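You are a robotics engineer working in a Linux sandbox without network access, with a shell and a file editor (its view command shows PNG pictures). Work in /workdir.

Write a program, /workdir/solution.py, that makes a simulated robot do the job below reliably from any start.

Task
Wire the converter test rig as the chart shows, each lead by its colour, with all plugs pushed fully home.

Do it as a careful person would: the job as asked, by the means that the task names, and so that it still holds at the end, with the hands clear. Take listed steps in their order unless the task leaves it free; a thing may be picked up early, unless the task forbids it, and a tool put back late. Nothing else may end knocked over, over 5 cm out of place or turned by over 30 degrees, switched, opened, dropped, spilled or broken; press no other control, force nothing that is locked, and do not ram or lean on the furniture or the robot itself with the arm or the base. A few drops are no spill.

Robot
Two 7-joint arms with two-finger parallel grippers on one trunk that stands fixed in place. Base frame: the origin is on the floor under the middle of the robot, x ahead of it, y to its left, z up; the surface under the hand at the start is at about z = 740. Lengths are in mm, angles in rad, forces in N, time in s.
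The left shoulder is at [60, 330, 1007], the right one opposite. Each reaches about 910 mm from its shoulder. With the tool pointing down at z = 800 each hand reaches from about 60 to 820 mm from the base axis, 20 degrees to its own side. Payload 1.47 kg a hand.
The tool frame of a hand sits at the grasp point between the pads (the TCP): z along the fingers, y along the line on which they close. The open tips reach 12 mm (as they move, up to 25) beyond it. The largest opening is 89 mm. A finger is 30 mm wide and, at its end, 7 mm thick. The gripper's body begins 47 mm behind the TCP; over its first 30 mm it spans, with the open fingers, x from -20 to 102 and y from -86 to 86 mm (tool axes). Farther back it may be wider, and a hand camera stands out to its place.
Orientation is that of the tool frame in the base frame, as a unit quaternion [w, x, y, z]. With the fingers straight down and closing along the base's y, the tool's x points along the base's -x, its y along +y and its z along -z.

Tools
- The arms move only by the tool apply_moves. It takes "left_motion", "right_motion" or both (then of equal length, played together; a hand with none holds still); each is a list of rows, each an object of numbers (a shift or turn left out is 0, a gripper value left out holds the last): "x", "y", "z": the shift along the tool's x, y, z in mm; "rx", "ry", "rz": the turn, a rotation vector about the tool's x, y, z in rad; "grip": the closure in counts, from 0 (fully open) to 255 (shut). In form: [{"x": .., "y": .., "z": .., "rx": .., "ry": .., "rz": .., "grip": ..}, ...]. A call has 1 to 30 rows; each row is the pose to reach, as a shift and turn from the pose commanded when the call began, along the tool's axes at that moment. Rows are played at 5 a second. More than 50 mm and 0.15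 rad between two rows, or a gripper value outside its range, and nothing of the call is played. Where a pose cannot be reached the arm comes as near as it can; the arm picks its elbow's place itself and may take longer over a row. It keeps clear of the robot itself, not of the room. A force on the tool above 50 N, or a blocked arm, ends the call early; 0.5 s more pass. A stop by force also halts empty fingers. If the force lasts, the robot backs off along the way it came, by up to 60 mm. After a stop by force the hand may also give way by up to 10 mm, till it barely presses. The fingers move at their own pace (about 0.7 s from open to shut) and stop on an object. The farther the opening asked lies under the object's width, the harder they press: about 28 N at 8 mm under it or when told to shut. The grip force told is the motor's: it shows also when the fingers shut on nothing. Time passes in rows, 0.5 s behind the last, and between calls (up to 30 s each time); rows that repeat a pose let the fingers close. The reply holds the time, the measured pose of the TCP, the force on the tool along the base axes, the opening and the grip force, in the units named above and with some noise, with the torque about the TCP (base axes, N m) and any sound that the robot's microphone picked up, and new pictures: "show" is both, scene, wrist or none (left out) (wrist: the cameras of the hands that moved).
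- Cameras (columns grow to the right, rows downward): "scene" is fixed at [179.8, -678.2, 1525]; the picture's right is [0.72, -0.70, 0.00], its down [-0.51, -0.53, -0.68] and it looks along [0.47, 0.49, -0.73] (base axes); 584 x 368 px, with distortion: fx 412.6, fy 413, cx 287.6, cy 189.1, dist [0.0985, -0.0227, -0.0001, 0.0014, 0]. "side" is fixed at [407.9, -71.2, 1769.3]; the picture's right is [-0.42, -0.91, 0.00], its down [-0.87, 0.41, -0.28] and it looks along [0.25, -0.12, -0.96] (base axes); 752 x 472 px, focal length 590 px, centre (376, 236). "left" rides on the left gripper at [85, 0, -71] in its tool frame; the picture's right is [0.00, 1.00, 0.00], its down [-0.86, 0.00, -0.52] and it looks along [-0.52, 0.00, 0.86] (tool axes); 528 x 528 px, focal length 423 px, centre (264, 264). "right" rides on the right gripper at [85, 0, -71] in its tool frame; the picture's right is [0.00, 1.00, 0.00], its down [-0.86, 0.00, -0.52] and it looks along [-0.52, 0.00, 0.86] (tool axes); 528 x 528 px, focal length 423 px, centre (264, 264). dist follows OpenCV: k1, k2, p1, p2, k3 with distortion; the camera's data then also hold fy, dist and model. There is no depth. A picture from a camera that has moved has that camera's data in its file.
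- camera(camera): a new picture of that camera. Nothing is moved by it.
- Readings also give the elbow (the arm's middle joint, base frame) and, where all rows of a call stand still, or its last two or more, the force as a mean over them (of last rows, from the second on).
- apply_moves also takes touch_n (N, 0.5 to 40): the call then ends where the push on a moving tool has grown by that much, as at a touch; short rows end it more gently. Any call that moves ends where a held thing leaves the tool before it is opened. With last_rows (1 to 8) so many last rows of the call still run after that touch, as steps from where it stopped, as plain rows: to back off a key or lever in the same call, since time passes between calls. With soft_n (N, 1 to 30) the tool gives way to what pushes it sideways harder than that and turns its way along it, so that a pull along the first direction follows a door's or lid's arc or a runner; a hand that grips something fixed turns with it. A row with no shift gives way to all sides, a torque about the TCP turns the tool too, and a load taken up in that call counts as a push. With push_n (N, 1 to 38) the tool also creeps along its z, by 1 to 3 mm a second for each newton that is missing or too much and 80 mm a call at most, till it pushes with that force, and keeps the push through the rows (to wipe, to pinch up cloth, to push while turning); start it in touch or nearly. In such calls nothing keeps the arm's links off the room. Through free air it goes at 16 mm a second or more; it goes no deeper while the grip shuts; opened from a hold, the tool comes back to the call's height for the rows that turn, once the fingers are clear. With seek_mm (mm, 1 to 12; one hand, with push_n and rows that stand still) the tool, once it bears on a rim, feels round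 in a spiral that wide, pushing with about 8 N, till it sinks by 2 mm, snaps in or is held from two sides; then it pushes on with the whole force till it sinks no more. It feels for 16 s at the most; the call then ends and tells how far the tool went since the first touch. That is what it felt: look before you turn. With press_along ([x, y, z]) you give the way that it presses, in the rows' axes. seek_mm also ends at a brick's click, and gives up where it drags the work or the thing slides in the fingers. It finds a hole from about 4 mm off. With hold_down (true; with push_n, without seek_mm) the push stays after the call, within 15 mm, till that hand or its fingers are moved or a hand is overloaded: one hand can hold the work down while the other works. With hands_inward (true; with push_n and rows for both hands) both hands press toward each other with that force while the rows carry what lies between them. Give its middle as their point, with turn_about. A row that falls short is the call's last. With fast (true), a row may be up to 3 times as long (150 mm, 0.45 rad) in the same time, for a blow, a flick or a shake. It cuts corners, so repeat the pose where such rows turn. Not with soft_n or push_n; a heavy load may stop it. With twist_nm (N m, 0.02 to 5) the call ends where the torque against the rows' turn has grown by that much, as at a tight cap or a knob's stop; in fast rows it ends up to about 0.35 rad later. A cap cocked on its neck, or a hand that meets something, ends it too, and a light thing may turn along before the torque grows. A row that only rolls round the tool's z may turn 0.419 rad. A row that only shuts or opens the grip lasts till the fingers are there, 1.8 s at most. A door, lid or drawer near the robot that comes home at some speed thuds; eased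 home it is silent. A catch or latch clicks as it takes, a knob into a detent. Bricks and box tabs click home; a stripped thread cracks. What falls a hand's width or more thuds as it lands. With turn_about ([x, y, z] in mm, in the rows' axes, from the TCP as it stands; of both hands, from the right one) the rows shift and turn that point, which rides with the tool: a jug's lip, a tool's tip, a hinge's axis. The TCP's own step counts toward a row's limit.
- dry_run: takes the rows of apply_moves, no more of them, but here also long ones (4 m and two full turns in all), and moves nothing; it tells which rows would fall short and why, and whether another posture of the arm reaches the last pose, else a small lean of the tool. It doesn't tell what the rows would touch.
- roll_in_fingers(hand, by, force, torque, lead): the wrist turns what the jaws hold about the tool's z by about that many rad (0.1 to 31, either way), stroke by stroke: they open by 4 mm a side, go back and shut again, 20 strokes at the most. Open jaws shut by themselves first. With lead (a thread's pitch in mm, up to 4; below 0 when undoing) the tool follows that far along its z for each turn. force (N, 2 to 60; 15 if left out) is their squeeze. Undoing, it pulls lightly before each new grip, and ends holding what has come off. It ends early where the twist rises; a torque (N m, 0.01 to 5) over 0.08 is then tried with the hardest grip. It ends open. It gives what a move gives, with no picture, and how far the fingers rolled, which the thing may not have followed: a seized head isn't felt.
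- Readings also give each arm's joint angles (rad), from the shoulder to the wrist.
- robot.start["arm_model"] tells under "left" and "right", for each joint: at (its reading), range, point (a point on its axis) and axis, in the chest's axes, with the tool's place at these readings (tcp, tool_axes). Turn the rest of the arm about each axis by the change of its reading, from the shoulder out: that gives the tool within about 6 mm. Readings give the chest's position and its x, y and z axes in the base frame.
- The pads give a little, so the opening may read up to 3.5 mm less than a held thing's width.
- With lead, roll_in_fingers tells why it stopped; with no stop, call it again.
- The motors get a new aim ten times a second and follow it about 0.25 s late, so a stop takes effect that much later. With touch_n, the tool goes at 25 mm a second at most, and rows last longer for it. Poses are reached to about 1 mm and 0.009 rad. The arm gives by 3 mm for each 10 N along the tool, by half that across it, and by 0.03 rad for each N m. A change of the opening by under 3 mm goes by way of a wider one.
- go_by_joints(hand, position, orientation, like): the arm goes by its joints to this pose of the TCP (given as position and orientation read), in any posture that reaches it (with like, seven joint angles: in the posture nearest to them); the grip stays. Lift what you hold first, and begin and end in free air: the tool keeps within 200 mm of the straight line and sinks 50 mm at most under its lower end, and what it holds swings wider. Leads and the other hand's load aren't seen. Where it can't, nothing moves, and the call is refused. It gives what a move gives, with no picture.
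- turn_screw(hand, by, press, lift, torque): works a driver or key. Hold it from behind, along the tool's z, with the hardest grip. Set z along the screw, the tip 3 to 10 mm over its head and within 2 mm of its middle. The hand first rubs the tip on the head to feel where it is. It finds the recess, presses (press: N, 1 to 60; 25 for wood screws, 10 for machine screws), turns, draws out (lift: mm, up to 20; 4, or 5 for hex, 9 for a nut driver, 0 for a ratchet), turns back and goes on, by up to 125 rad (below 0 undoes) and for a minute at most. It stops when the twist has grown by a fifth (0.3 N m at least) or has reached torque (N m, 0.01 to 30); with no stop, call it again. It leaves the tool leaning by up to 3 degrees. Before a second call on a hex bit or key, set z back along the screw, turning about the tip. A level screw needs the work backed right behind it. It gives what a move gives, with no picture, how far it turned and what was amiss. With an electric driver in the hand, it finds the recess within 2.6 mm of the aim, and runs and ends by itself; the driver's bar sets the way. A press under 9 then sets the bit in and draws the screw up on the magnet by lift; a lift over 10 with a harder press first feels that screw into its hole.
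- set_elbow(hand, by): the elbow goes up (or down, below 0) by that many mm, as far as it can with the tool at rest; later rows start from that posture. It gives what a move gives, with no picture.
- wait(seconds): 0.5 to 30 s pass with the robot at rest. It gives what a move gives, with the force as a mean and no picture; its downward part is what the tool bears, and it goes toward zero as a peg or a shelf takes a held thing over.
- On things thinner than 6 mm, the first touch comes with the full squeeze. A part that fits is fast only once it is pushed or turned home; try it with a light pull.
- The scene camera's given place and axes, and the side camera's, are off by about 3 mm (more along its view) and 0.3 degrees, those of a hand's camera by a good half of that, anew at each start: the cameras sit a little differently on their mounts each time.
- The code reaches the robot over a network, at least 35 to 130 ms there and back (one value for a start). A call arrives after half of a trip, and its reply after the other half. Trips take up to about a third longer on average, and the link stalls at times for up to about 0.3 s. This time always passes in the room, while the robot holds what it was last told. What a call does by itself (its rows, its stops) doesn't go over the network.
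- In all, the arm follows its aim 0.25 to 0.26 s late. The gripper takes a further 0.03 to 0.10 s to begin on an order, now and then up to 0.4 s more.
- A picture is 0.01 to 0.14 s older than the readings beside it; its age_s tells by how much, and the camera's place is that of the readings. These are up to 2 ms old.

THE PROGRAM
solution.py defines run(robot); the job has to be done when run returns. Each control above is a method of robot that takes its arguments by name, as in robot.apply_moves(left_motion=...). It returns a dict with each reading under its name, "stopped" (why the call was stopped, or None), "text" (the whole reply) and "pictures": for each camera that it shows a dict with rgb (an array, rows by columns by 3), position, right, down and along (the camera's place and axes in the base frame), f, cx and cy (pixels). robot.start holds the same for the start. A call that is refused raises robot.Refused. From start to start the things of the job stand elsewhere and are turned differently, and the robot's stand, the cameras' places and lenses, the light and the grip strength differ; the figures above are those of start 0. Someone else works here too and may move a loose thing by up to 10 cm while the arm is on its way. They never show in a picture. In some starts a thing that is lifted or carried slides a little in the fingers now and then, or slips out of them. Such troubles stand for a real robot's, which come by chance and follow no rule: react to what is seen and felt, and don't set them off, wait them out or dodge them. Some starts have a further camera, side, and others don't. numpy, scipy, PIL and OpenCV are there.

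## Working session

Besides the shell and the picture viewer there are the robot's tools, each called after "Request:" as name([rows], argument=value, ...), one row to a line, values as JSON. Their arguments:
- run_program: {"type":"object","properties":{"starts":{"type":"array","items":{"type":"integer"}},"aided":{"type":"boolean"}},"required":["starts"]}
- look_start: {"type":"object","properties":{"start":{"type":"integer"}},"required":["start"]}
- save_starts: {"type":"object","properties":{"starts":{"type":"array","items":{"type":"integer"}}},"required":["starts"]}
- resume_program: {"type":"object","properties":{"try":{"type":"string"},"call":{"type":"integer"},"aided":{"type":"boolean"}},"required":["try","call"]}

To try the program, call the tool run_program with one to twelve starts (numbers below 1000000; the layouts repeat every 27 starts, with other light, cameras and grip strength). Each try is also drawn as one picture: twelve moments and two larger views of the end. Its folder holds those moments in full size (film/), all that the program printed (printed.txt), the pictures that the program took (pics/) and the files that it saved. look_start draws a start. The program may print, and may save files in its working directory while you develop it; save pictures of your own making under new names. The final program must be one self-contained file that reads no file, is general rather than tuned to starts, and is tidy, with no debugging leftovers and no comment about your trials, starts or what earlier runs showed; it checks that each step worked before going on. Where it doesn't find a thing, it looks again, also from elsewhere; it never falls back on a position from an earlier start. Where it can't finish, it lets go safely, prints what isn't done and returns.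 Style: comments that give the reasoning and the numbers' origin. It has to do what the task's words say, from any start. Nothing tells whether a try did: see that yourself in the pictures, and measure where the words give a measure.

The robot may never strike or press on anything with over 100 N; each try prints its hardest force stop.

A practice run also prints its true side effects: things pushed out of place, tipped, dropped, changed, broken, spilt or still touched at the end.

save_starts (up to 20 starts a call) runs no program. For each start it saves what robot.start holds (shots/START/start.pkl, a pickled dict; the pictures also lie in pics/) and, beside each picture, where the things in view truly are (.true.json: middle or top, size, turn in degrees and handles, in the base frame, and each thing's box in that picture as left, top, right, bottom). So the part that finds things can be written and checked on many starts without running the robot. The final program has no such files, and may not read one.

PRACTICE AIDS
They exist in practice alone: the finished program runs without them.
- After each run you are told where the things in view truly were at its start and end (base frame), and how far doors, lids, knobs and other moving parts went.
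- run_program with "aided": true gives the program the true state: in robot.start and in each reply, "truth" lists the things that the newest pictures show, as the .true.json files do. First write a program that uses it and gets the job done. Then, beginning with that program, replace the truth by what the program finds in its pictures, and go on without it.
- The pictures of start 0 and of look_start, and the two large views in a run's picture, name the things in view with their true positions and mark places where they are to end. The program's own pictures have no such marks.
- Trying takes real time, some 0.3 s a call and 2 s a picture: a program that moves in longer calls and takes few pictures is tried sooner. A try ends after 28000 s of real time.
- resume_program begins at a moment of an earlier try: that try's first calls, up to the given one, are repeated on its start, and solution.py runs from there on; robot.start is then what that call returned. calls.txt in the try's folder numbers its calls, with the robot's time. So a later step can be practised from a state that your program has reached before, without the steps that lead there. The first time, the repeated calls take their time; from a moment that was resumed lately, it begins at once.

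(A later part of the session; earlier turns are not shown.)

Request:
run_program(starts=[31002,45678,52003,77777,123456,200011,314159,424242,500009,654321,808080,999983])

```text
start 31002: the program ran to its end; ended at 522 s after 378 calls; force stops 0; side effects: none; picture: runs/029_start31002/film.png
truly, at the start (base frame, mm): red patch lead middle [680.0, 17.0, 751.0]; red banana plug middle [585.0, 4.0, 754.0], turned -97.0 degrees; red banana plug middle [588.0, 44.0, 754.0], turned 87.0 degrees; yellow patch lead middle [548.0, -218.0, 751.0]; yellow banana plug middle [535.0, -124.0, 754.0], turned 173.0 degrees; yellow banana plug middle [575.0, -126.0, 754.0], turned -1.0 degrees; black patch lead middle [686.0, 102.0, 750.0]; black banana plug middle [571.0, 90.0, 754.0], turned -95.0 degrees; black banana plug middle [574.0, 130.0, 754.0], turned 86.0 degrees; green patch lead middle [643.0, -501.0, 751.0]; green banana plug middle [548.0, -515.0, 754.0], turned -101.0 degrees; green banana plug middle [551.0, -475.0, 754.0], turned 91.0 degrees; blue patch lead middle [642.0, -586.0, 751.0]; blue banana plug middle [542.0, -600.0, 754.0], turned -95.0 degrees; blue banana plug middle [545.0, -560.0, 754.0], turned -95.0 degrees; test rig kit board middle [647.0, -241.0, 744.0], turned -94.0 degrees
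truly, at the end (base frame, mm): red patch lead middle [675.0, -90.0, 841.0]; red banana plug middle [685.0, -74.0, 821.0], turned -12.0 degrees; red banana plug middle [678.0, -170.0, 811.0], turned -50.0 degrees; yellow patch lead middle [718.0, -244.0, 896.0]; yellow banana plug middle [726.0, -272.0, 805.0], turned 62.0 degrees; yellow banana plug middle [675.0, -210.0, 811.0], turned -3.0 degrees; black patch lead middle [660.0, -162.0, 819.0]; black banana plug middle [682.0, -113.0, 821.0], turned -7.0 degrees; black banana plug middle [671.0, -268.0, 805.0], turned -54.0 degrees; green patch lead middle [718.0, -377.0, 869.0]; green banana plug middle [722.0, -322.0, 805.0], turned 29.0 degrees; green banana plug middle [663.0, -376.0, 800.0], turned -5.0 degrees; blue patch lead middle [699.0, -374.0, 877.0]; blue banana plug middle [668.0, -318.0, 805.0], turned 53.0 degrees; blue banana plug middle [661.0, -416.0, 801.0], turned 9.0 degrees; test rig kit board middle [648.0, -241.0, 744.0], turned -94.0 degrees
The yellow plug is in AMMETER COM.
The yellow plug is in CONVERTER IN +.
The green plug is in LOAD 1.
The green plug has slid in the fingers.
The green plug is in CONVERTER OUT +.
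The black plug is in SUPPLY -.
The black plug is in CONVERTER IN -.
The red plug is in SUPPLY +.
The red plug is in AMMETER A.
The blue plug is in LOAD 2.
The blue plug is in CONVERTER OUT -.
All ten plugs are home.

start 45678: the program ran to its end; ended at 546 s after 405 calls; force stops 0; side effects: none; picture: runs/029_start45678/film.png
truly, at the start (base frame, mm): red patch lead middle [628.0, 33.0, 751.0]; red banana plug middle [537.0, 5.0, 754.0], turned -88.0 degrees; red banana plug middle [533.0, 45.0, 754.0], turned 96.0 degrees; yellow patch lead middle [535.0, -220.0, 751.0]; yellow banana plug middle [508.0, -128.0, 754.0], turned -178.0 degrees; yellow banana plug middle [548.0, -125.0, 754.0], turned 8.0 degrees; black patch lead middle [621.0, 118.0, 750.0]; black banana plug middle [510.0, 88.0, 754.0], turned -86.0 degrees; black banana plug middle [506.0, 128.0, 754.0], turned 95.0 degrees; green patch lead middle [674.0, -484.0, 751.0]; green banana plug middle [582.0, -513.0, 754.0], turned -92.0 degrees; green banana plug middle [579.0, -473.0, 754.0], turned 100.0 degrees; blue patch lead middle [686.0, -568.0, 751.0]; blue banana plug middle [590.0, -597.0, 754.0], turned -86.0 degrees; blue banana plug middle [586.0, -557.0, 754.0], turned -86.0 degrees; test rig kit board middle [637.0, -227.0, 744.0], turned -85.0 degrees
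truly, at the end (base frame, mm): red patch lead middle [650.0, -74.0, 841.0]; red banana plug middle [647.0, -55.0, 820.0], turned -2.0 degrees; red banana plug middle [656.0, -152.0, 811.0], turned -57.0 degrees; yellow patch lead middle [720.0, -208.0, 887.0]; yellow banana plug middle [719.0, -245.0, 805.0], turned 81.0 degrees; yellow banana plug middle [659.0, -192.0, 811.0], turned 3.0 degrees; black patch lead middle [640.0, -145.0, 822.0]; black banana plug middle [651.0, -95.0, 821.0], turned -1.0 degrees; black banana plug middle [664.0, -249.0, 805.0], turned -68.0 degrees; green patch lead middle [727.0, -349.0, 868.0]; green banana plug middle [724.0, -294.0, 805.0], turned 32.0 degrees; green banana plug middle [674.0, -357.0, 801.0], turned 13.0 degrees; blue patch lead middle [697.0, -351.0, 886.0]; blue banana plug middle [669.0, -299.0, 805.0], turned 50.0 degrees; blue banana plug middle [677.0, -397.0, 801.0], turned 22.0 degrees; test rig kit board middle [637.0, -227.0, 744.0], turned -85.0 degrees
AMMETER COM: the right hand stopped on its way: stopped (right hand): the held thing left the tool.
The yellow plug is in AMMETER COM.
The yellow plug is in CONVERTER IN +.
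The green plug is in LOAD 1.
The green plug is in CONVERTER OUT +.
The black plug has slid in the fingers.
The black plug is in SUPPLY -.
The black plug is in CONVERTER IN -.
The red plug is in SUPPLY +.
The red plug is in AMMETER A.
LOAD 2: the right hand stopped on its way: stopped (right hand): the held thing left the tool.
The blue plug is in LOAD 2.
The blue plug has slid in the fingers.
The blue plug is in CONVERTER OUT -.
All ten plugs are home.

start 52003: the program ran to its end; ended at 521 s after 392 calls; force stops 0; side effects: none; picture: runs/029_start52003/film.png
truly, at the start (base frame, mm): red patch lead middle [641.0, 12.0, 751.0]; red banana plug middle [546.0, -3.0, 754.0], turned -96.0 degrees; red banana plug middle [548.0, 37.0, 754.0], turned 88.0 degrees; yellow patch lead middle [513.0, -226.0, 751.0]; yellow banana plug middle [499.0, -131.0, 754.0], turned 174.0 degrees; yellow banana plug middle [539.0, -133.0, 754.0], turned 0.0 degrees; black patch lead middle [645.0, 97.0, 750.0]; black banana plug middle [531.0, 83.0, 754.0], turned -94.0 degrees; black banana plug middle [533.0, 123.0, 754.0], turned 87.0 degrees; green patch lead middle [613.0, -507.0, 751.0]; green banana plug middle [518.0, -522.0, 754.0], turned -100.0 degrees; green banana plug middle [520.0, -482.0, 754.0], turned 92.0 degrees; blue patch lead middle [613.0, -592.0, 751.0]; blue banana plug middle [514.0, -607.0, 754.0], turned -94.0 degrees; blue banana plug middle [516.0, -567.0, 754.0], turned -94.0 degrees; test rig kit board middle [613.0, -247.0, 744.0], turned -93.0 degrees
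truly, at the end (base frame, mm): red patch lead middle [648.0, -97.0, 841.0]; red banana plug middle [647.0, -78.0, 821.0], turned -14.0 degrees; red banana plug middle [642.0, -175.0, 811.0], turned -67.0 degrees; yellow patch lead middle [694.0, -242.0, 890.0]; yellow banana plug middle [691.0, -276.0, 805.0], turned 74.0 degrees; yellow banana plug middle [640.0, -215.0, 811.0], turned -4.0 degrees; black patch lead middle [627.0, -165.0, 822.0]; black banana plug middle [645.0, -118.0, 821.0], turned -7.0 degrees; black banana plug middle [636.0, -273.0, 805.0], turned -71.0 degrees; green patch lead middle [683.0, -380.0, 871.0]; green banana plug middle [689.0, -326.0, 805.0], turned 23.0 degrees; green banana plug middle [631.0, -381.0, 801.0], turned -4.0 degrees; blue patch lead middle [664.0, -378.0, 878.0]; blue banana plug middle [634.0, -323.0, 805.0], turned 53.0 degrees; blue banana plug middle [629.0, -421.0, 801.0], turned 0.0 degrees; test rig kit board middle [613.0, -247.0, 744.0], turned -93.0 degrees
The yellow plug is in AMMETER COM.
The yellow plug is in CONVERTER IN +.
The green plug has slid in the fingers.
The green plug is in LOAD 1.
The green plug is in CONVERTER OUT +.
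The black plug is in SUPPLY -.
The black plug is in CONVERTER IN -.
The red plug is in SUPPLY +.
The red plug has slid in the fingers.
The red plug is in AMMETER A.
The blue plug is in LOAD 2.
CONVERTER OUT -: the right hand stopped on its way: stopped (right hand): the held thing left the tool.
The blue plug is in CONVERTER OUT -.
All ten plugs are home.

start 77777: the program ran to its end; ended at 517 s after 366 calls; force stops 0; side effects: none; picture: runs/029_start77777/film.png
truly, at the start (base frame, mm): red patch lead middle [610.0, 79.0, 751.0]; red banana plug middle [516.0, 64.0, 754.0], turned -96.0 degrees; red banana plug middle [518.0, 104.0, 754.0], turned 88.0 degrees; yellow patch lead middle [484.0, -159.0, 751.0]; yellow banana plug middle [469.0, -65.0, 754.0], turned 174.0 degrees; yellow banana plug middle [509.0, -66.0, 754.0], turned 1.0 degrees; black patch lead middle [615.0, 164.0, 750.0]; black banana plug middle [500.0, 150.0, 754.0], turned -94.0 degrees; black banana plug middle [502.0, 190.0, 754.0], turned 88.0 degrees; green patch lead middle [585.0, -440.0, 751.0]; green banana plug middle [491.0, -456.0, 754.0], turned -100.0 degrees; green banana plug middle [493.0, -416.0, 754.0], turned 93.0 degrees; blue patch lead middle [586.0, -525.0, 751.0]; blue banana plug middle [487.0, -540.0, 754.0], turned -94.0 degrees; blue banana plug middle [489.0, -500.0, 754.0], turned -94.0 degrees; converter test rig middle [644.0, -183.0, 783.0], turned -93.0 degrees
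truly, at the end (base frame, mm): red patch lead middle [622.0, -59.0, 894.0]; red banana plug middle [617.0, -11.0, 821.0], turned -14.0 degrees; red banana plug middle [613.0, -108.0, 811.0], turned -52.0 degrees; yellow patch lead middle [679.0, -163.0, 871.0]; yellow banana plug middle [663.0, -209.0, 805.0], turned 38.0 degrees; yellow banana plug middle [611.0, -148.0, 811.0], turned -5.0 degrees; black patch lead middle [599.0, -101.0, 827.0]; black banana plug middle [615.0, -51.0, 821.0], turned -6.0 degrees; black banana plug middle [608.0, -206.0, 805.0], turned -73.0 degrees; green patch lead middle [657.0, -313.0, 867.0]; green banana plug middle [660.0, -259.0, 805.0], turned 24.0 degrees; green banana plug middle [603.0, -314.0, 801.0], turned 14.0 degrees; blue patch lead middle [640.0, -311.0, 874.0]; blue banana plug middle [606.0, -256.0, 805.0], turned 43.0 degrees; blue banana plug middle [601.0, -354.0, 801.0], turned 4.0 degrees; test rig kit board middle [584.0, -180.0, 744.0], turned -93.0 degrees
The yellow plug is in AMMETER COM.
The yellow plug is in CONVERTER IN +.
The green plug is in LOAD 1.
The green plug is in CONVERTER OUT +.
The black plug is in SUPPLY -.
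The black plug is in CONVERTER IN -.
The red plug is in SUPPLY +.
The red plug is in AMMETER A.
The blue plug is in LOAD 2.
The blue plug has slid in the fingers.
The blue plug is in CONVERTER OUT -.
All ten plugs are home.

start 123456: the program ran to its end; ended at 526 s after 373 calls; force stops 0; side effects: none; picture: runs/029_start123456/film.png
truly, at the start (base frame, mm): red patch lead middle [685.0, 132.0, 751.0]; red banana plug middle [593.0, 109.0, 754.0], turned -91.0 degrees; red banana plug middle [591.0, 149.0, 754.0], turned 93.0 degrees; yellow patch lead middle [579.0, -116.0, 751.0]; yellow banana plug middle [557.0, -23.0, 754.0], turned 179.0 degrees; yellow banana plug middle [597.0, -22.0, 754.0], turned 5.0 degrees; black patch lead middle [683.0, 217.0, 750.0]; black banana plug middle [570.0, 193.0, 754.0], turned -89.0 degrees; black banana plug middle [569.0, 233.0, 754.0], turned 92.0 degrees; green patch lead middle [703.0, -387.0, 751.0]; green banana plug middle [610.0, -411.0, 754.0], turned -95.0 degrees; green banana plug middle [609.0, -371.0, 754.0], turned 97.0 degrees; blue patch lead middle [711.0, -472.0, 751.0]; blue banana plug middle [613.0, -496.0, 754.0], turned -89.0 degrees; blue banana plug middle [612.0, -456.0, 754.0], turned -89.0 degrees; test rig kit board middle [680.0, -128.0, 744.0], turned -88.0 degrees
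truly, at the end (base frame, mm): red patch lead middle [693.0, 25.0, 841.0]; red banana plug middle [700.0, 42.0, 821.0], turned -5.0 degrees; red banana plug middle [703.0, -55.0, 811.0], turned -44.0 degrees; yellow patch lead middle [773.0, -101.0, 868.0]; yellow banana plug middle [761.0, -151.0, 805.0], turned 52.0 degrees; yellow banana plug middle [705.0, -95.0, 810.0], turned 2.0 degrees; black patch lead middle [684.0, -50.0, 818.0]; black banana plug middle [701.0, 2.0, 820.0], turned 6.0 degrees; black banana plug middle [706.0, -153.0, 805.0], turned -51.0 degrees; green patch lead middle [761.0, -254.0, 874.0]; green banana plug middle [763.0, -201.0, 805.0], turned 25.0 degrees; green banana plug middle [710.0, -260.0, 801.0], turned 5.0 degrees; blue patch lead middle [744.0, -255.0, 879.0]; blue banana plug middle [708.0, -202.0, 805.0], turned 46.0 degrees; blue banana plug middle [712.0, -300.0, 801.0], turned 12.0 degrees
The yellow plug is in AMMETER COM.
The yellow plug has slid in the fingers.
The yellow plug is in CONVERTER IN +.
The green plug is in LOAD 1.
The green plug is in CONVERTER OUT +.
The black plug is in SUPPLY -.
The black plug is in CONVERTER IN -.
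The red plug is in SUPPLY +.
The red plug is in AMMETER A.
The blue plug is in LOAD 2.
The blue plug is in CONVERTER OUT -.
All ten plugs are home.

start 200011: the program ran to its end; ended at 536 s after 362 calls; force stops 0; side effects: none; picture: runs/029_start200011/film.png
truly, at the start (base frame, mm): red patch lead middle [627.0, 69.0, 751.0]; red banana plug middle [534.0, 48.0, 754.0], turned -92.0 degrees; red banana plug middle [534.0, 88.0, 754.0], turned 92.0 degrees; yellow patch lead middle [518.0, -177.0, 751.0]; yellow banana plug middle [496.0, -84.0, 754.0], turned 178.0 degrees; yellow banana plug middle [536.0, -83.0, 754.0], turned 5.0 degrees; black patch lead middle [626.0, 154.0, 750.0]; black banana plug middle [513.0, 132.0, 754.0], turned -90.0 degrees; black banana plug middle [512.0, 172.0, 754.0], turned 92.0 degrees; green patch lead middle [637.0, -450.0, 751.0]; green banana plug middle [544.0, -472.0, 754.0], turned -96.0 degrees; green banana plug middle [543.0, -432.0, 754.0], turned 96.0 degrees; blue patch lead middle [644.0, -535.0, 751.0]; blue banana plug middle [546.0, -557.0, 754.0], turned -90.0 degrees; blue banana plug middle [545.0, -517.0, 754.0], turned -90.0 degrees; test rig kit board middle [618.0, -191.0, 744.0], turned -89.0 degrees
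truly, at the end (base frame, mm): red patch lead middle [638.0, -39.0, 841.0]; red banana plug middle [640.0, -20.0, 821.0], turned -10.0 degrees; red banana plug middle [642.0, -117.0, 811.0], turned -55.0 degrees; yellow patch lead middle [711.0, -165.0, 870.0]; yellow banana plug middle [699.0, -214.0, 805.0], turned 64.0 degrees; yellow banana plug middle [643.0, -157.0, 810.0], turned -14.0 degrees; black patch lead middle [629.0, -111.0, 827.0]; black banana plug middle [641.0, -60.0, 821.0], turned 5.0 degrees; black banana plug middle [644.0, -215.0, 805.0], turned -65.0 degrees; green patch lead middle [700.0, -319.0, 869.0]; green banana plug middle [700.0, -264.0, 805.0], turned 26.0 degrees; green banana plug middle [646.0, -323.0, 801.0], turned 13.0 degrees; blue patch lead middle [681.0, -319.0, 878.0]; blue banana plug middle [645.0, -265.0, 805.0], turned 57.0 degrees; blue banana plug middle [647.0, -363.0, 801.0], turned 2.0 degrees
The yellow plug is in AMMETER COM.
The yellow plug is in CONVERTER IN +.
The green plug is in LOAD 1.
The green plug is in CONVERTER OUT +.
The black plug is in SUPPLY -.
The black plug is in CONVERTER IN -.
The red plug is in SUPPLY +.
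The red plug is in AMMETER A.
The blue plug is in LOAD 2.
The blue plug is in CONVERTER OUT -.
All ten plugs are home.

start 314159: the program ran to its end; ended at 568 s after 397 calls; force stops 0; side effects: none; picture: runs/029_start314159/film.png
truly, at the start (base frame, mm): red patch lead middle [735.0, -3.0, 751.0]; red banana plug middle [640.0, -14.0, 754.0], turned -99.0 degrees; red banana plug middle [644.0, 26.0, 754.0], turned 86.0 degrees; yellow patch lead middle [598.0, -235.0, 751.0]; yellow banana plug middle [588.0, -140.0, 754.0], turned 171.0 degrees; yellow banana plug middle [627.0, -144.0, 754.0], turned -2.0 degrees; black patch lead middle [743.0, 82.0, 750.0]; black banana plug middle [628.0, 72.0, 754.0], turned -96.0 degrees; black banana plug middle [631.0, 112.0, 754.0], turned 85.0 degrees; green patch lead middle [687.0, -520.0, 751.0]; green banana plug middle [592.0, -532.0, 754.0], turned -102.0 degrees; green banana plug middle [596.0, -492.0, 754.0], turned 90.0 degrees; blue patch lead middle [685.0, -605.0, 751.0]; blue banana plug middle [584.0, -617.0, 754.0], turned -97.0 degrees; blue banana plug middle [588.0, -577.0, 754.0], turned -96.0 degrees
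truly, at the end (base frame, mm): red patch lead middle [751.0, -144.0, 893.0]; red banana plug middle [738.0, -94.0, 821.0], turned -13.0 degrees; red banana plug middle [729.0, -190.0, 811.0], turned -42.0 degrees; yellow patch lead middle [775.0, -260.0, 892.0]; yellow banana plug middle [775.0, -293.0, 805.0], turned 72.0 degrees; yellow banana plug middle [725.0, -230.0, 811.0], turned -6.0 degrees; black patch lead middle [712.0, -181.0, 819.0]; black banana plug middle [734.0, -133.0, 821.0], turned -17.0 degrees; black banana plug middle [720.0, -288.0, 805.0], turned -82.0 degrees; green patch lead middle [763.0, -396.0, 871.0]; green banana plug middle [770.0, -343.0, 805.0], turned 24.0 degrees; green banana plug middle [710.0, -395.0, 801.0], turned 0.0 degrees; blue patch lead middle [732.0, -393.0, 887.0]; blue banana plug middle [716.0, -338.0, 805.0], turned 34.0 degrees; blue banana plug middle [707.0, -435.0, 801.0], turned 13.0 degrees
The yellow plug is in AMMETER COM.
The yellow plug is in CONVERTER IN +.
The green plug is in LOAD 1.
The green plug is in CONVERTER OUT +.
The black plug is in SUPPLY -.
Moving the black plug to a better place.
The black plug is in CONVERTER IN -.
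The red plug is in SUPPLY +.
The red plug is in AMMETER A.
The blue plug is in LOAD 2.
The blue plug is in CONVERTER OUT -.
All ten plugs are home.

start 424242: the program ran to its end; ended at 533 s after 363 calls; force stops 0; side effects: none; picture: runs/029_start424242/film.png
truly, at the start (base frame, mm): red patch lead middle [638.0, 40.0, 751.0]; red banana plug middle [546.0, 16.0, 754.0], turned -91.0 degrees; red banana plug middle [544.0, 56.0, 754.0], turned 93.0 degrees; yellow patch lead middle [535.0, -209.0, 751.0]; yellow banana plug middle [511.0, -116.0, 754.0], turned 179.0 degrees; yellow banana plug middle [551.0, -114.0, 754.0], turned 6.0 degrees; black patch lead middle [635.0, 125.0, 750.0]; black banana plug middle [522.0, 100.0, 754.0], turned -88.0 degrees; black banana plug middle [521.0, 140.0, 754.0], turned 93.0 degrees; green patch lead middle [661.0, -479.0, 751.0]; green banana plug middle [569.0, -503.0, 754.0], turned -94.0 degrees; green banana plug middle [567.0, -463.0, 754.0], turned 98.0 degrees; blue patch lead middle [670.0, -564.0, 751.0]; blue banana plug middle [572.0, -588.0, 754.0], turned -89.0 degrees; blue banana plug middle [571.0, -548.0, 754.0], turned -88.0 degrees; test rig kit board middle [636.0, -220.0, 744.0], turned -88.0 degrees
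truly, at the end (base frame, mm): red patch lead middle [689.0, -97.0, 883.0]; red banana plug middle [654.0, -49.0, 820.0], turned -5.0 degrees; red banana plug middle [658.0, -146.0, 811.0], turned -49.0 degrees; yellow patch lead middle [718.0, -207.0, 889.0]; yellow banana plug middle [717.0, -242.0, 805.0], turned 73.0 degrees; yellow banana plug middle [660.0, -186.0, 811.0], turned 0.0 degrees; black patch lead middle [642.0, -140.0, 821.0]; black banana plug middle [655.0, -89.0, 821.0], turned 5.0 degrees; black banana plug middle [662.0, -244.0, 805.0], turned -67.0 degrees; green patch lead middle [721.0, -346.0, 868.0]; green banana plug middle [719.0, -292.0, 805.0], turned 27.0 degrees; green banana plug middle [667.0, -352.0, 801.0], turned 9.0 degrees; blue patch lead middle [703.0, -346.0, 875.0]; blue banana plug middle [665.0, -294.0, 805.0], turned 54.0 degrees; blue banana plug middle [669.0, -392.0, 801.0], turned 13.0 degrees; test rig kit board middle [636.0, -220.0, 744.0], turned -88.0 degrees
The yellow plug is in AMMETER COM.
The yellow plug is in CONVERTER IN +.
The green plug is in LOAD 1.
The green plug is in CONVERTER OUT +.
The black plug is in SUPPLY -.
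The black plug is in CONVERTER IN -.
The red plug is in SUPPLY +.
The red plug is in AMMETER A.
The blue plug is in LOAD 2.
The blue plug is in CONVERTER OUT -.
All ten plugs are home.

start 500009: the program ran to its end; ended at 530 s after 382 calls; force stops 0; side effects: none; picture: runs/029_start500009/film.png
truly, at the start (base frame, mm): red patch lead middle [677.0, 108.0, 751.0]; red banana plug middle [585.0, 81.0, 754.0], turned -89.0 degrees; red banana plug middle [582.0, 121.0, 754.0], turned 95.0 degrees; yellow patch lead middle [580.0, -144.0, 751.0]; yellow banana plug middle [554.0, -52.0, 754.0], turned -179.0 degrees; yellow banana plug middle [594.0, -49.0, 754.0], turned 7.0 degrees; black patch lead middle [671.0, 192.0, 750.0]; black banana plug middle [559.0, 165.0, 754.0], turned -87.0 degrees; black banana plug middle [556.0, 204.0, 754.0], turned 95.0 degrees; green patch lead middle [714.0, -410.0, 751.0]; green banana plug middle [622.0, -438.0, 754.0], turned -93.0 degrees; green banana plug middle [619.0, -398.0, 754.0], turned 99.0 degrees; blue patch lead middle [725.0, -495.0, 751.0]; blue banana plug middle [628.0, -522.0, 754.0], turned -87.0 degrees; blue banana plug middle [625.0, -482.0, 754.0], turned -87.0 degrees; test rig kit board middle [681.0, -153.0, 744.0], turned -86.0 degrees
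truly, at the end (base frame, mm): red patch lead middle [695.0, 2.0, 842.0]; red banana plug middle [695.0, 19.0, 821.0], turned -19.0 degrees; red banana plug middle [702.0, -78.0, 811.0], turned -60.0 degrees; yellow patch lead middle [772.0, -121.0, 870.0]; yellow banana plug middle [763.0, -172.0, 805.0], turned 66.0 degrees; yellow banana plug middle [704.0, -118.0, 811.0], turned -5.0 degrees; black patch lead middle [682.0, -72.0, 819.0]; black banana plug middle [698.0, -21.0, 821.0], turned 7.0 degrees; black banana plug middle [709.0, -176.0, 805.0], turned -39.0 degrees; green patch lead middle [767.0, -275.0, 873.0]; green banana plug middle [767.0, -222.0, 805.0], turned 29.0 degrees; green banana plug middle [716.0, -284.0, 801.0], turned 12.0 degrees; blue patch lead middle [750.0, -277.0, 878.0]; blue banana plug middle [712.0, -226.0, 805.0], turned 55.0 degrees; blue banana plug middle [719.0, -323.0, 801.0], turned 17.0 degrees
The yellow plug is in AMMETER COM.
The yellow plug has slid in the fingers.
The yellow plug is in CONVERTER IN +.
The green plug is in LOAD 1.
The green plug is in CONVERTER OUT +.
The black plug is in SUPPLY -.
The black plug is in CONVERTER IN -.
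The red plug is in SUPPLY +.
The red plug is in AMMETER A.
The blue plug is in LOAD 2.
The blue plug is in CONVERTER OUT -.
All ten plugs are home.

start 654321: the program ran to its end; ended at 557 s after 399 calls; force stops 0; side effects: none; picture: runs/029_start654321/film.png
truly, at the start (base frame, mm): red patch lead middle [569.0, -27.0, 751.0]; red banana plug middle [478.0, -57.0, 754.0], turned -87.0 degrees; red banana plug middle [474.0, -18.0, 754.0], turned 97.0 degrees; yellow patch lead middle [483.0, -282.0, 751.0]; yellow banana plug middle [453.0, -192.0, 754.0], turned -177.0 degrees; yellow banana plug middle [493.0, -187.0, 754.0], turned 10.0 degrees; black patch lead middle [559.0, 58.0, 750.0]; black banana plug middle [449.0, 25.0, 754.0], turned -84.0 degrees; black banana plug middle [444.0, 64.0, 754.0], turned 97.0 degrees; green patch lead middle [629.0, -543.0, 751.0]; green banana plug middle [539.0, -574.0, 754.0], turned -90.0 degrees; green banana plug middle [534.0, -534.0, 754.0], turned 102.0 degrees; blue patch lead middle [644.0, -627.0, 751.0]; blue banana plug middle [548.0, -658.0, 754.0], turned -85.0 degrees; blue banana plug middle [544.0, -619.0, 754.0], turned -84.0 degrees; test rig kit board middle [585.0, -287.0, 744.0], turned -83.0 degrees
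truly, at the end (base frame, mm): red patch lead middle [628.0, -160.0, 884.0]; red banana plug middle [591.0, -115.0, 821.0], turned -4.0 degrees; red banana plug middle [602.0, -211.0, 811.0], turned -58.0 degrees; yellow patch lead middle [670.0, -263.0, 883.0]; yellow banana plug middle [668.0, -302.0, 804.0], turned 80.0 degrees; yellow banana plug middle [606.0, -251.0, 811.0], turned 6.0 degrees; black patch lead middle [586.0, -205.0, 823.0]; black banana plug middle [595.0, -155.0, 821.0], turned 7.0 degrees; black banana plug middle [613.0, -308.0, 805.0], turned -66.0 degrees; green patch lead middle [681.0, -407.0, 864.0]; green banana plug middle [674.0, -352.0, 805.0], turned 29.0 degrees; green banana plug middle [626.0, -416.0, 801.0], turned 14.0 degrees; blue patch lead middle [646.0, -410.0, 887.0]; blue banana plug middle [619.0, -358.0, 805.0], turned 51.0 degrees; blue banana plug middle [630.0, -455.0, 800.0], turned 15.0 degrees; test rig kit board middle [585.0, -287.0, 744.0], turned -83.0 degrees
The yellow plug is in AMMETER COM.
The yellow plug is in CONVERTER IN +.
The green plug has slid in the fingers.
The green plug is in LOAD 1.
The green plug has slid in the fingers.
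The green plug is in CONVERTER OUT +.
The black plug is in SUPPLY -.
The black plug is in CONVERTER IN -.
The red plug is in SUPPLY +.
The red plug is in AMMETER A.
The blue plug is in LOAD 2.
CONVERTER OUT -: the right hand stopped on its way: stopped (right hand): the held thing left the tool.
The blue plug is in CONVERTER OUT -.
All ten plugs are home.

start 808080: the program ran to its end; ended at 603 s after 429 calls; force stops 0; side effects: none; picture: runs/029_start808080/film.png
truly, at the start (base frame, mm): red patch lead middle [621.0, -73.0, 751.0]; red banana plug middle [527.0, -87.0, 754.0], turned -97.0 degrees; red banana plug middle [530.0, -47.0, 754.0], turned 87.0 degrees; yellow patch lead middle [491.0, -309.0, 751.0]; yellow banana plug middle [478.0, -215.0, 754.0], turned 173.0 degrees; yellow banana plug middle [518.0, -217.0, 754.0], turned 0.0 degrees; black patch lead middle [627.0, 12.0, 750.0]; black banana plug middle [513.0, -1.0, 754.0], turned -94.0 degrees; black banana plug middle [515.0, 39.0, 754.0], turned 87.0 degrees; green patch lead middle [588.0, -591.0, 751.0]; green banana plug middle [493.0, -606.0, 754.0], turned -101.0 degrees; green banana plug middle [496.0, -566.0, 754.0], turned 92.0 degrees; blue patch lead middle [587.0, -677.0, 751.0]; blue banana plug middle [487.0, -691.0, 754.0], turned -95.0 degrees; blue banana plug middle [490.0, -651.0, 754.0], turned -95.0 degrees; test rig kit board middle [591.0, -332.0, 744.0], turned -94.0 degrees
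truly, at the end (base frame, mm): red patch lead middle [655.0, -215.0, 885.0]; red banana plug middle [627.0, -164.0, 821.0], turned -10.0 degrees; red banana plug middle [621.0, -260.0, 811.0], turned -63.0 degrees; yellow patch lead middle [675.0, -328.0, 888.0]; yellow banana plug middle [669.0, -362.0, 805.0], turned 65.0 degrees; yellow banana plug middle [618.0, -300.0, 811.0], turned -6.0 degrees; black patch lead middle [604.0, -254.0, 820.0]; black banana plug middle [624.0, -204.0, 821.0], turned 10.0 degrees; black banana plug middle [614.0, -358.0, 805.0], turned -76.0 degrees; green patch lead middle [661.0, -466.0, 869.0]; green banana plug middle [666.0, -412.0, 805.0], turned 21.0 degrees; green banana plug middle [607.0, -466.0, 801.0], turned 1.0 degrees; blue patch lead middle [634.0, -464.0, 884.0]; blue banana plug middle [611.0, -408.0, 805.0], turned 41.0 degrees; blue banana plug middle [605.0, -506.0, 801.0], turned 18.0 degrees; test rig kit board middle [591.0, -332.0, 744.0], turned -94.0 degrees
The yellow plug is in AMMETER COM.
The yellow plug is in CONVERTER IN +.
The green plug is in LOAD 1.
The green plug is in CONVERTER OUT +.
The black plug has slid in the fingers.
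The black plug is in SUPPLY -.
The black plug is in CONVERTER IN -.
The red plug is in SUPPLY +.
The red plug is in AMMETER A.
The blue plug is in LOAD 2.
The blue plug is in CONVERTER OUT -.
All ten plugs are home.

start 999983: the program ran to its end; ended at 560 s after 372 calls; force stops 0; side effects: none; picture: runs/029_start999983/film.png
truly, at the start (base frame, mm): red patch lead middle [713.0, -29.0, 751.0]; red banana plug middle [619.0, -47.0, 754.0], turned -95.0 degrees; red banana plug middle [620.0, -7.0, 754.0], turned 89.0 degrees; yellow patch lead middle [593.0, -271.0, 751.0]; yellow banana plug middle [576.0, -177.0, 754.0], turned 175.0 degrees; yellow banana plug middle [616.0, -178.0, 754.0], turned 2.0 degrees; black patch lead middle [716.0, 56.0, 750.0]; black banana plug middle [601.0, 38.0, 754.0], turned -92.0 degrees; black banana plug middle [602.0, 78.0, 754.0], turned 89.0 degrees; green patch lead middle [701.0, -549.0, 751.0]; green banana plug middle [607.0, -567.0, 754.0], turned -98.0 degrees; green banana plug middle [608.0, -527.0, 754.0], turned 94.0 degrees; blue patch lead middle [705.0, -634.0, 751.0]; blue banana plug middle [605.0, -652.0, 754.0], turned -93.0 degrees; blue banana plug middle [606.0, -612.0, 754.0], turned -92.0 degrees
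truly, at the end (base frame, mm): red patch lead middle [723.0, -138.0, 840.0]; red banana plug middle [723.0, -120.0, 821.0], turned -7.0 degrees; red banana plug middle [720.0, -216.0, 810.0], turned -58.0 degrees; yellow patch lead middle [775.0, -281.0, 890.0]; yellow banana plug middle [773.0, -316.0, 805.0], turned 69.0 degrees; yellow banana plug middle [719.0, -256.0, 811.0], turned 3.0 degrees; black patch lead middle [705.0, -208.0, 822.0]; black banana plug middle [722.0, -160.0, 821.0], turned -6.0 degrees; black banana plug middle [718.0, -314.0, 805.0], turned -75.0 degrees; green patch lead middle [769.0, -420.0, 869.0]; green banana plug middle [772.0, -366.0, 805.0], turned 23.0 degrees; green banana plug middle [716.0, -422.0, 801.0], turned 5.0 degrees; blue patch lead middle [752.0, -419.0, 875.0]; blue banana plug middle [717.0, -364.0, 805.0], turned 55.0 degrees; blue banana plug middle [715.0, -462.0, 801.0], turned 6.0 degrees; test rig kit board middle [694.0, -289.0, 744.0], turned -91.0 degrees
The yellow plug is in AMMETER COM.
The yellow plug is in CONVERTER IN +.
The green plug is in LOAD 1.
The green plug is in CONVERTER OUT +.
The black plug is in SUPPLY -.
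The black plug is in CONVERTER IN -.
The red plug is in SUPPLY +.
The red plug is in AMMETER A.
The blue plug is in LOAD 2.
The blue plug is in CONVERTER OUT -.
All ten plugs are home.
```

```bash
cd /workdir; md5sum solution.py dev/final_027.py runs/02[789]_*/solution.py | cut -c1-32 | sort | uniq -c; for p in "left the tool" "has slid" "refused" "better place" "proud" "Not done"; do echo "$p: $(cat runs/02[789]_*/printed.txt | grep -c "$p") times in $(grep -l "$p" runs/02[789]_*/printed.txt | wc -l) tries"; done; python3 - <<'EOF'
import glob,cv2,numpy as np
rows=[]
for r in ('028_start2016','029_start808080'):
    pics=sorted(glob.glob(f'runs/{r}/pics/*.png'),key=lambda p:int(p.split('/')[-1].split('_')[0]))[-3:]
    rows.append(np.hstack([cv2.resize(cv2.imread(p),(480,480),interpolation=cv2.INTER_AREA) for p in pics]))
cv2.imwrite('dev/m1.png',np.vstack(rows))
EOF
```

```text
     26 7a241d1114d2182b04fa855d38e20840
left the tool: 14 times in 9 tries
has slid: 17 times in 13 tries
refused: 1 times in 1 tries
better place: 1 times in 1 tries
proud: 0 times in 0 tries
Not done: 0 times in 0 tries
```

View /workdir/dev/m1.png

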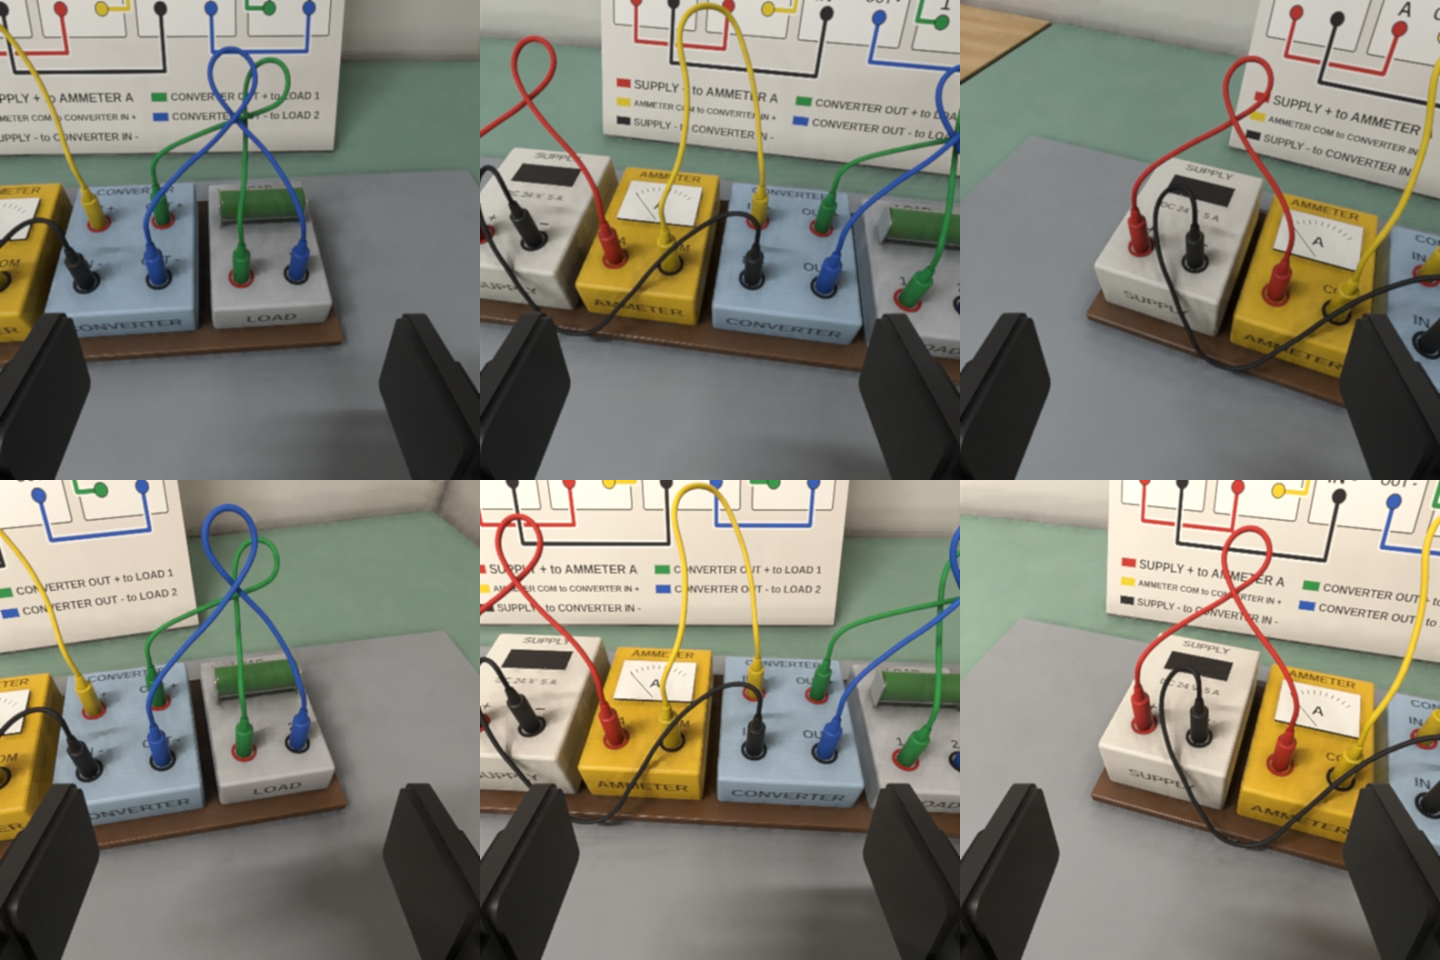

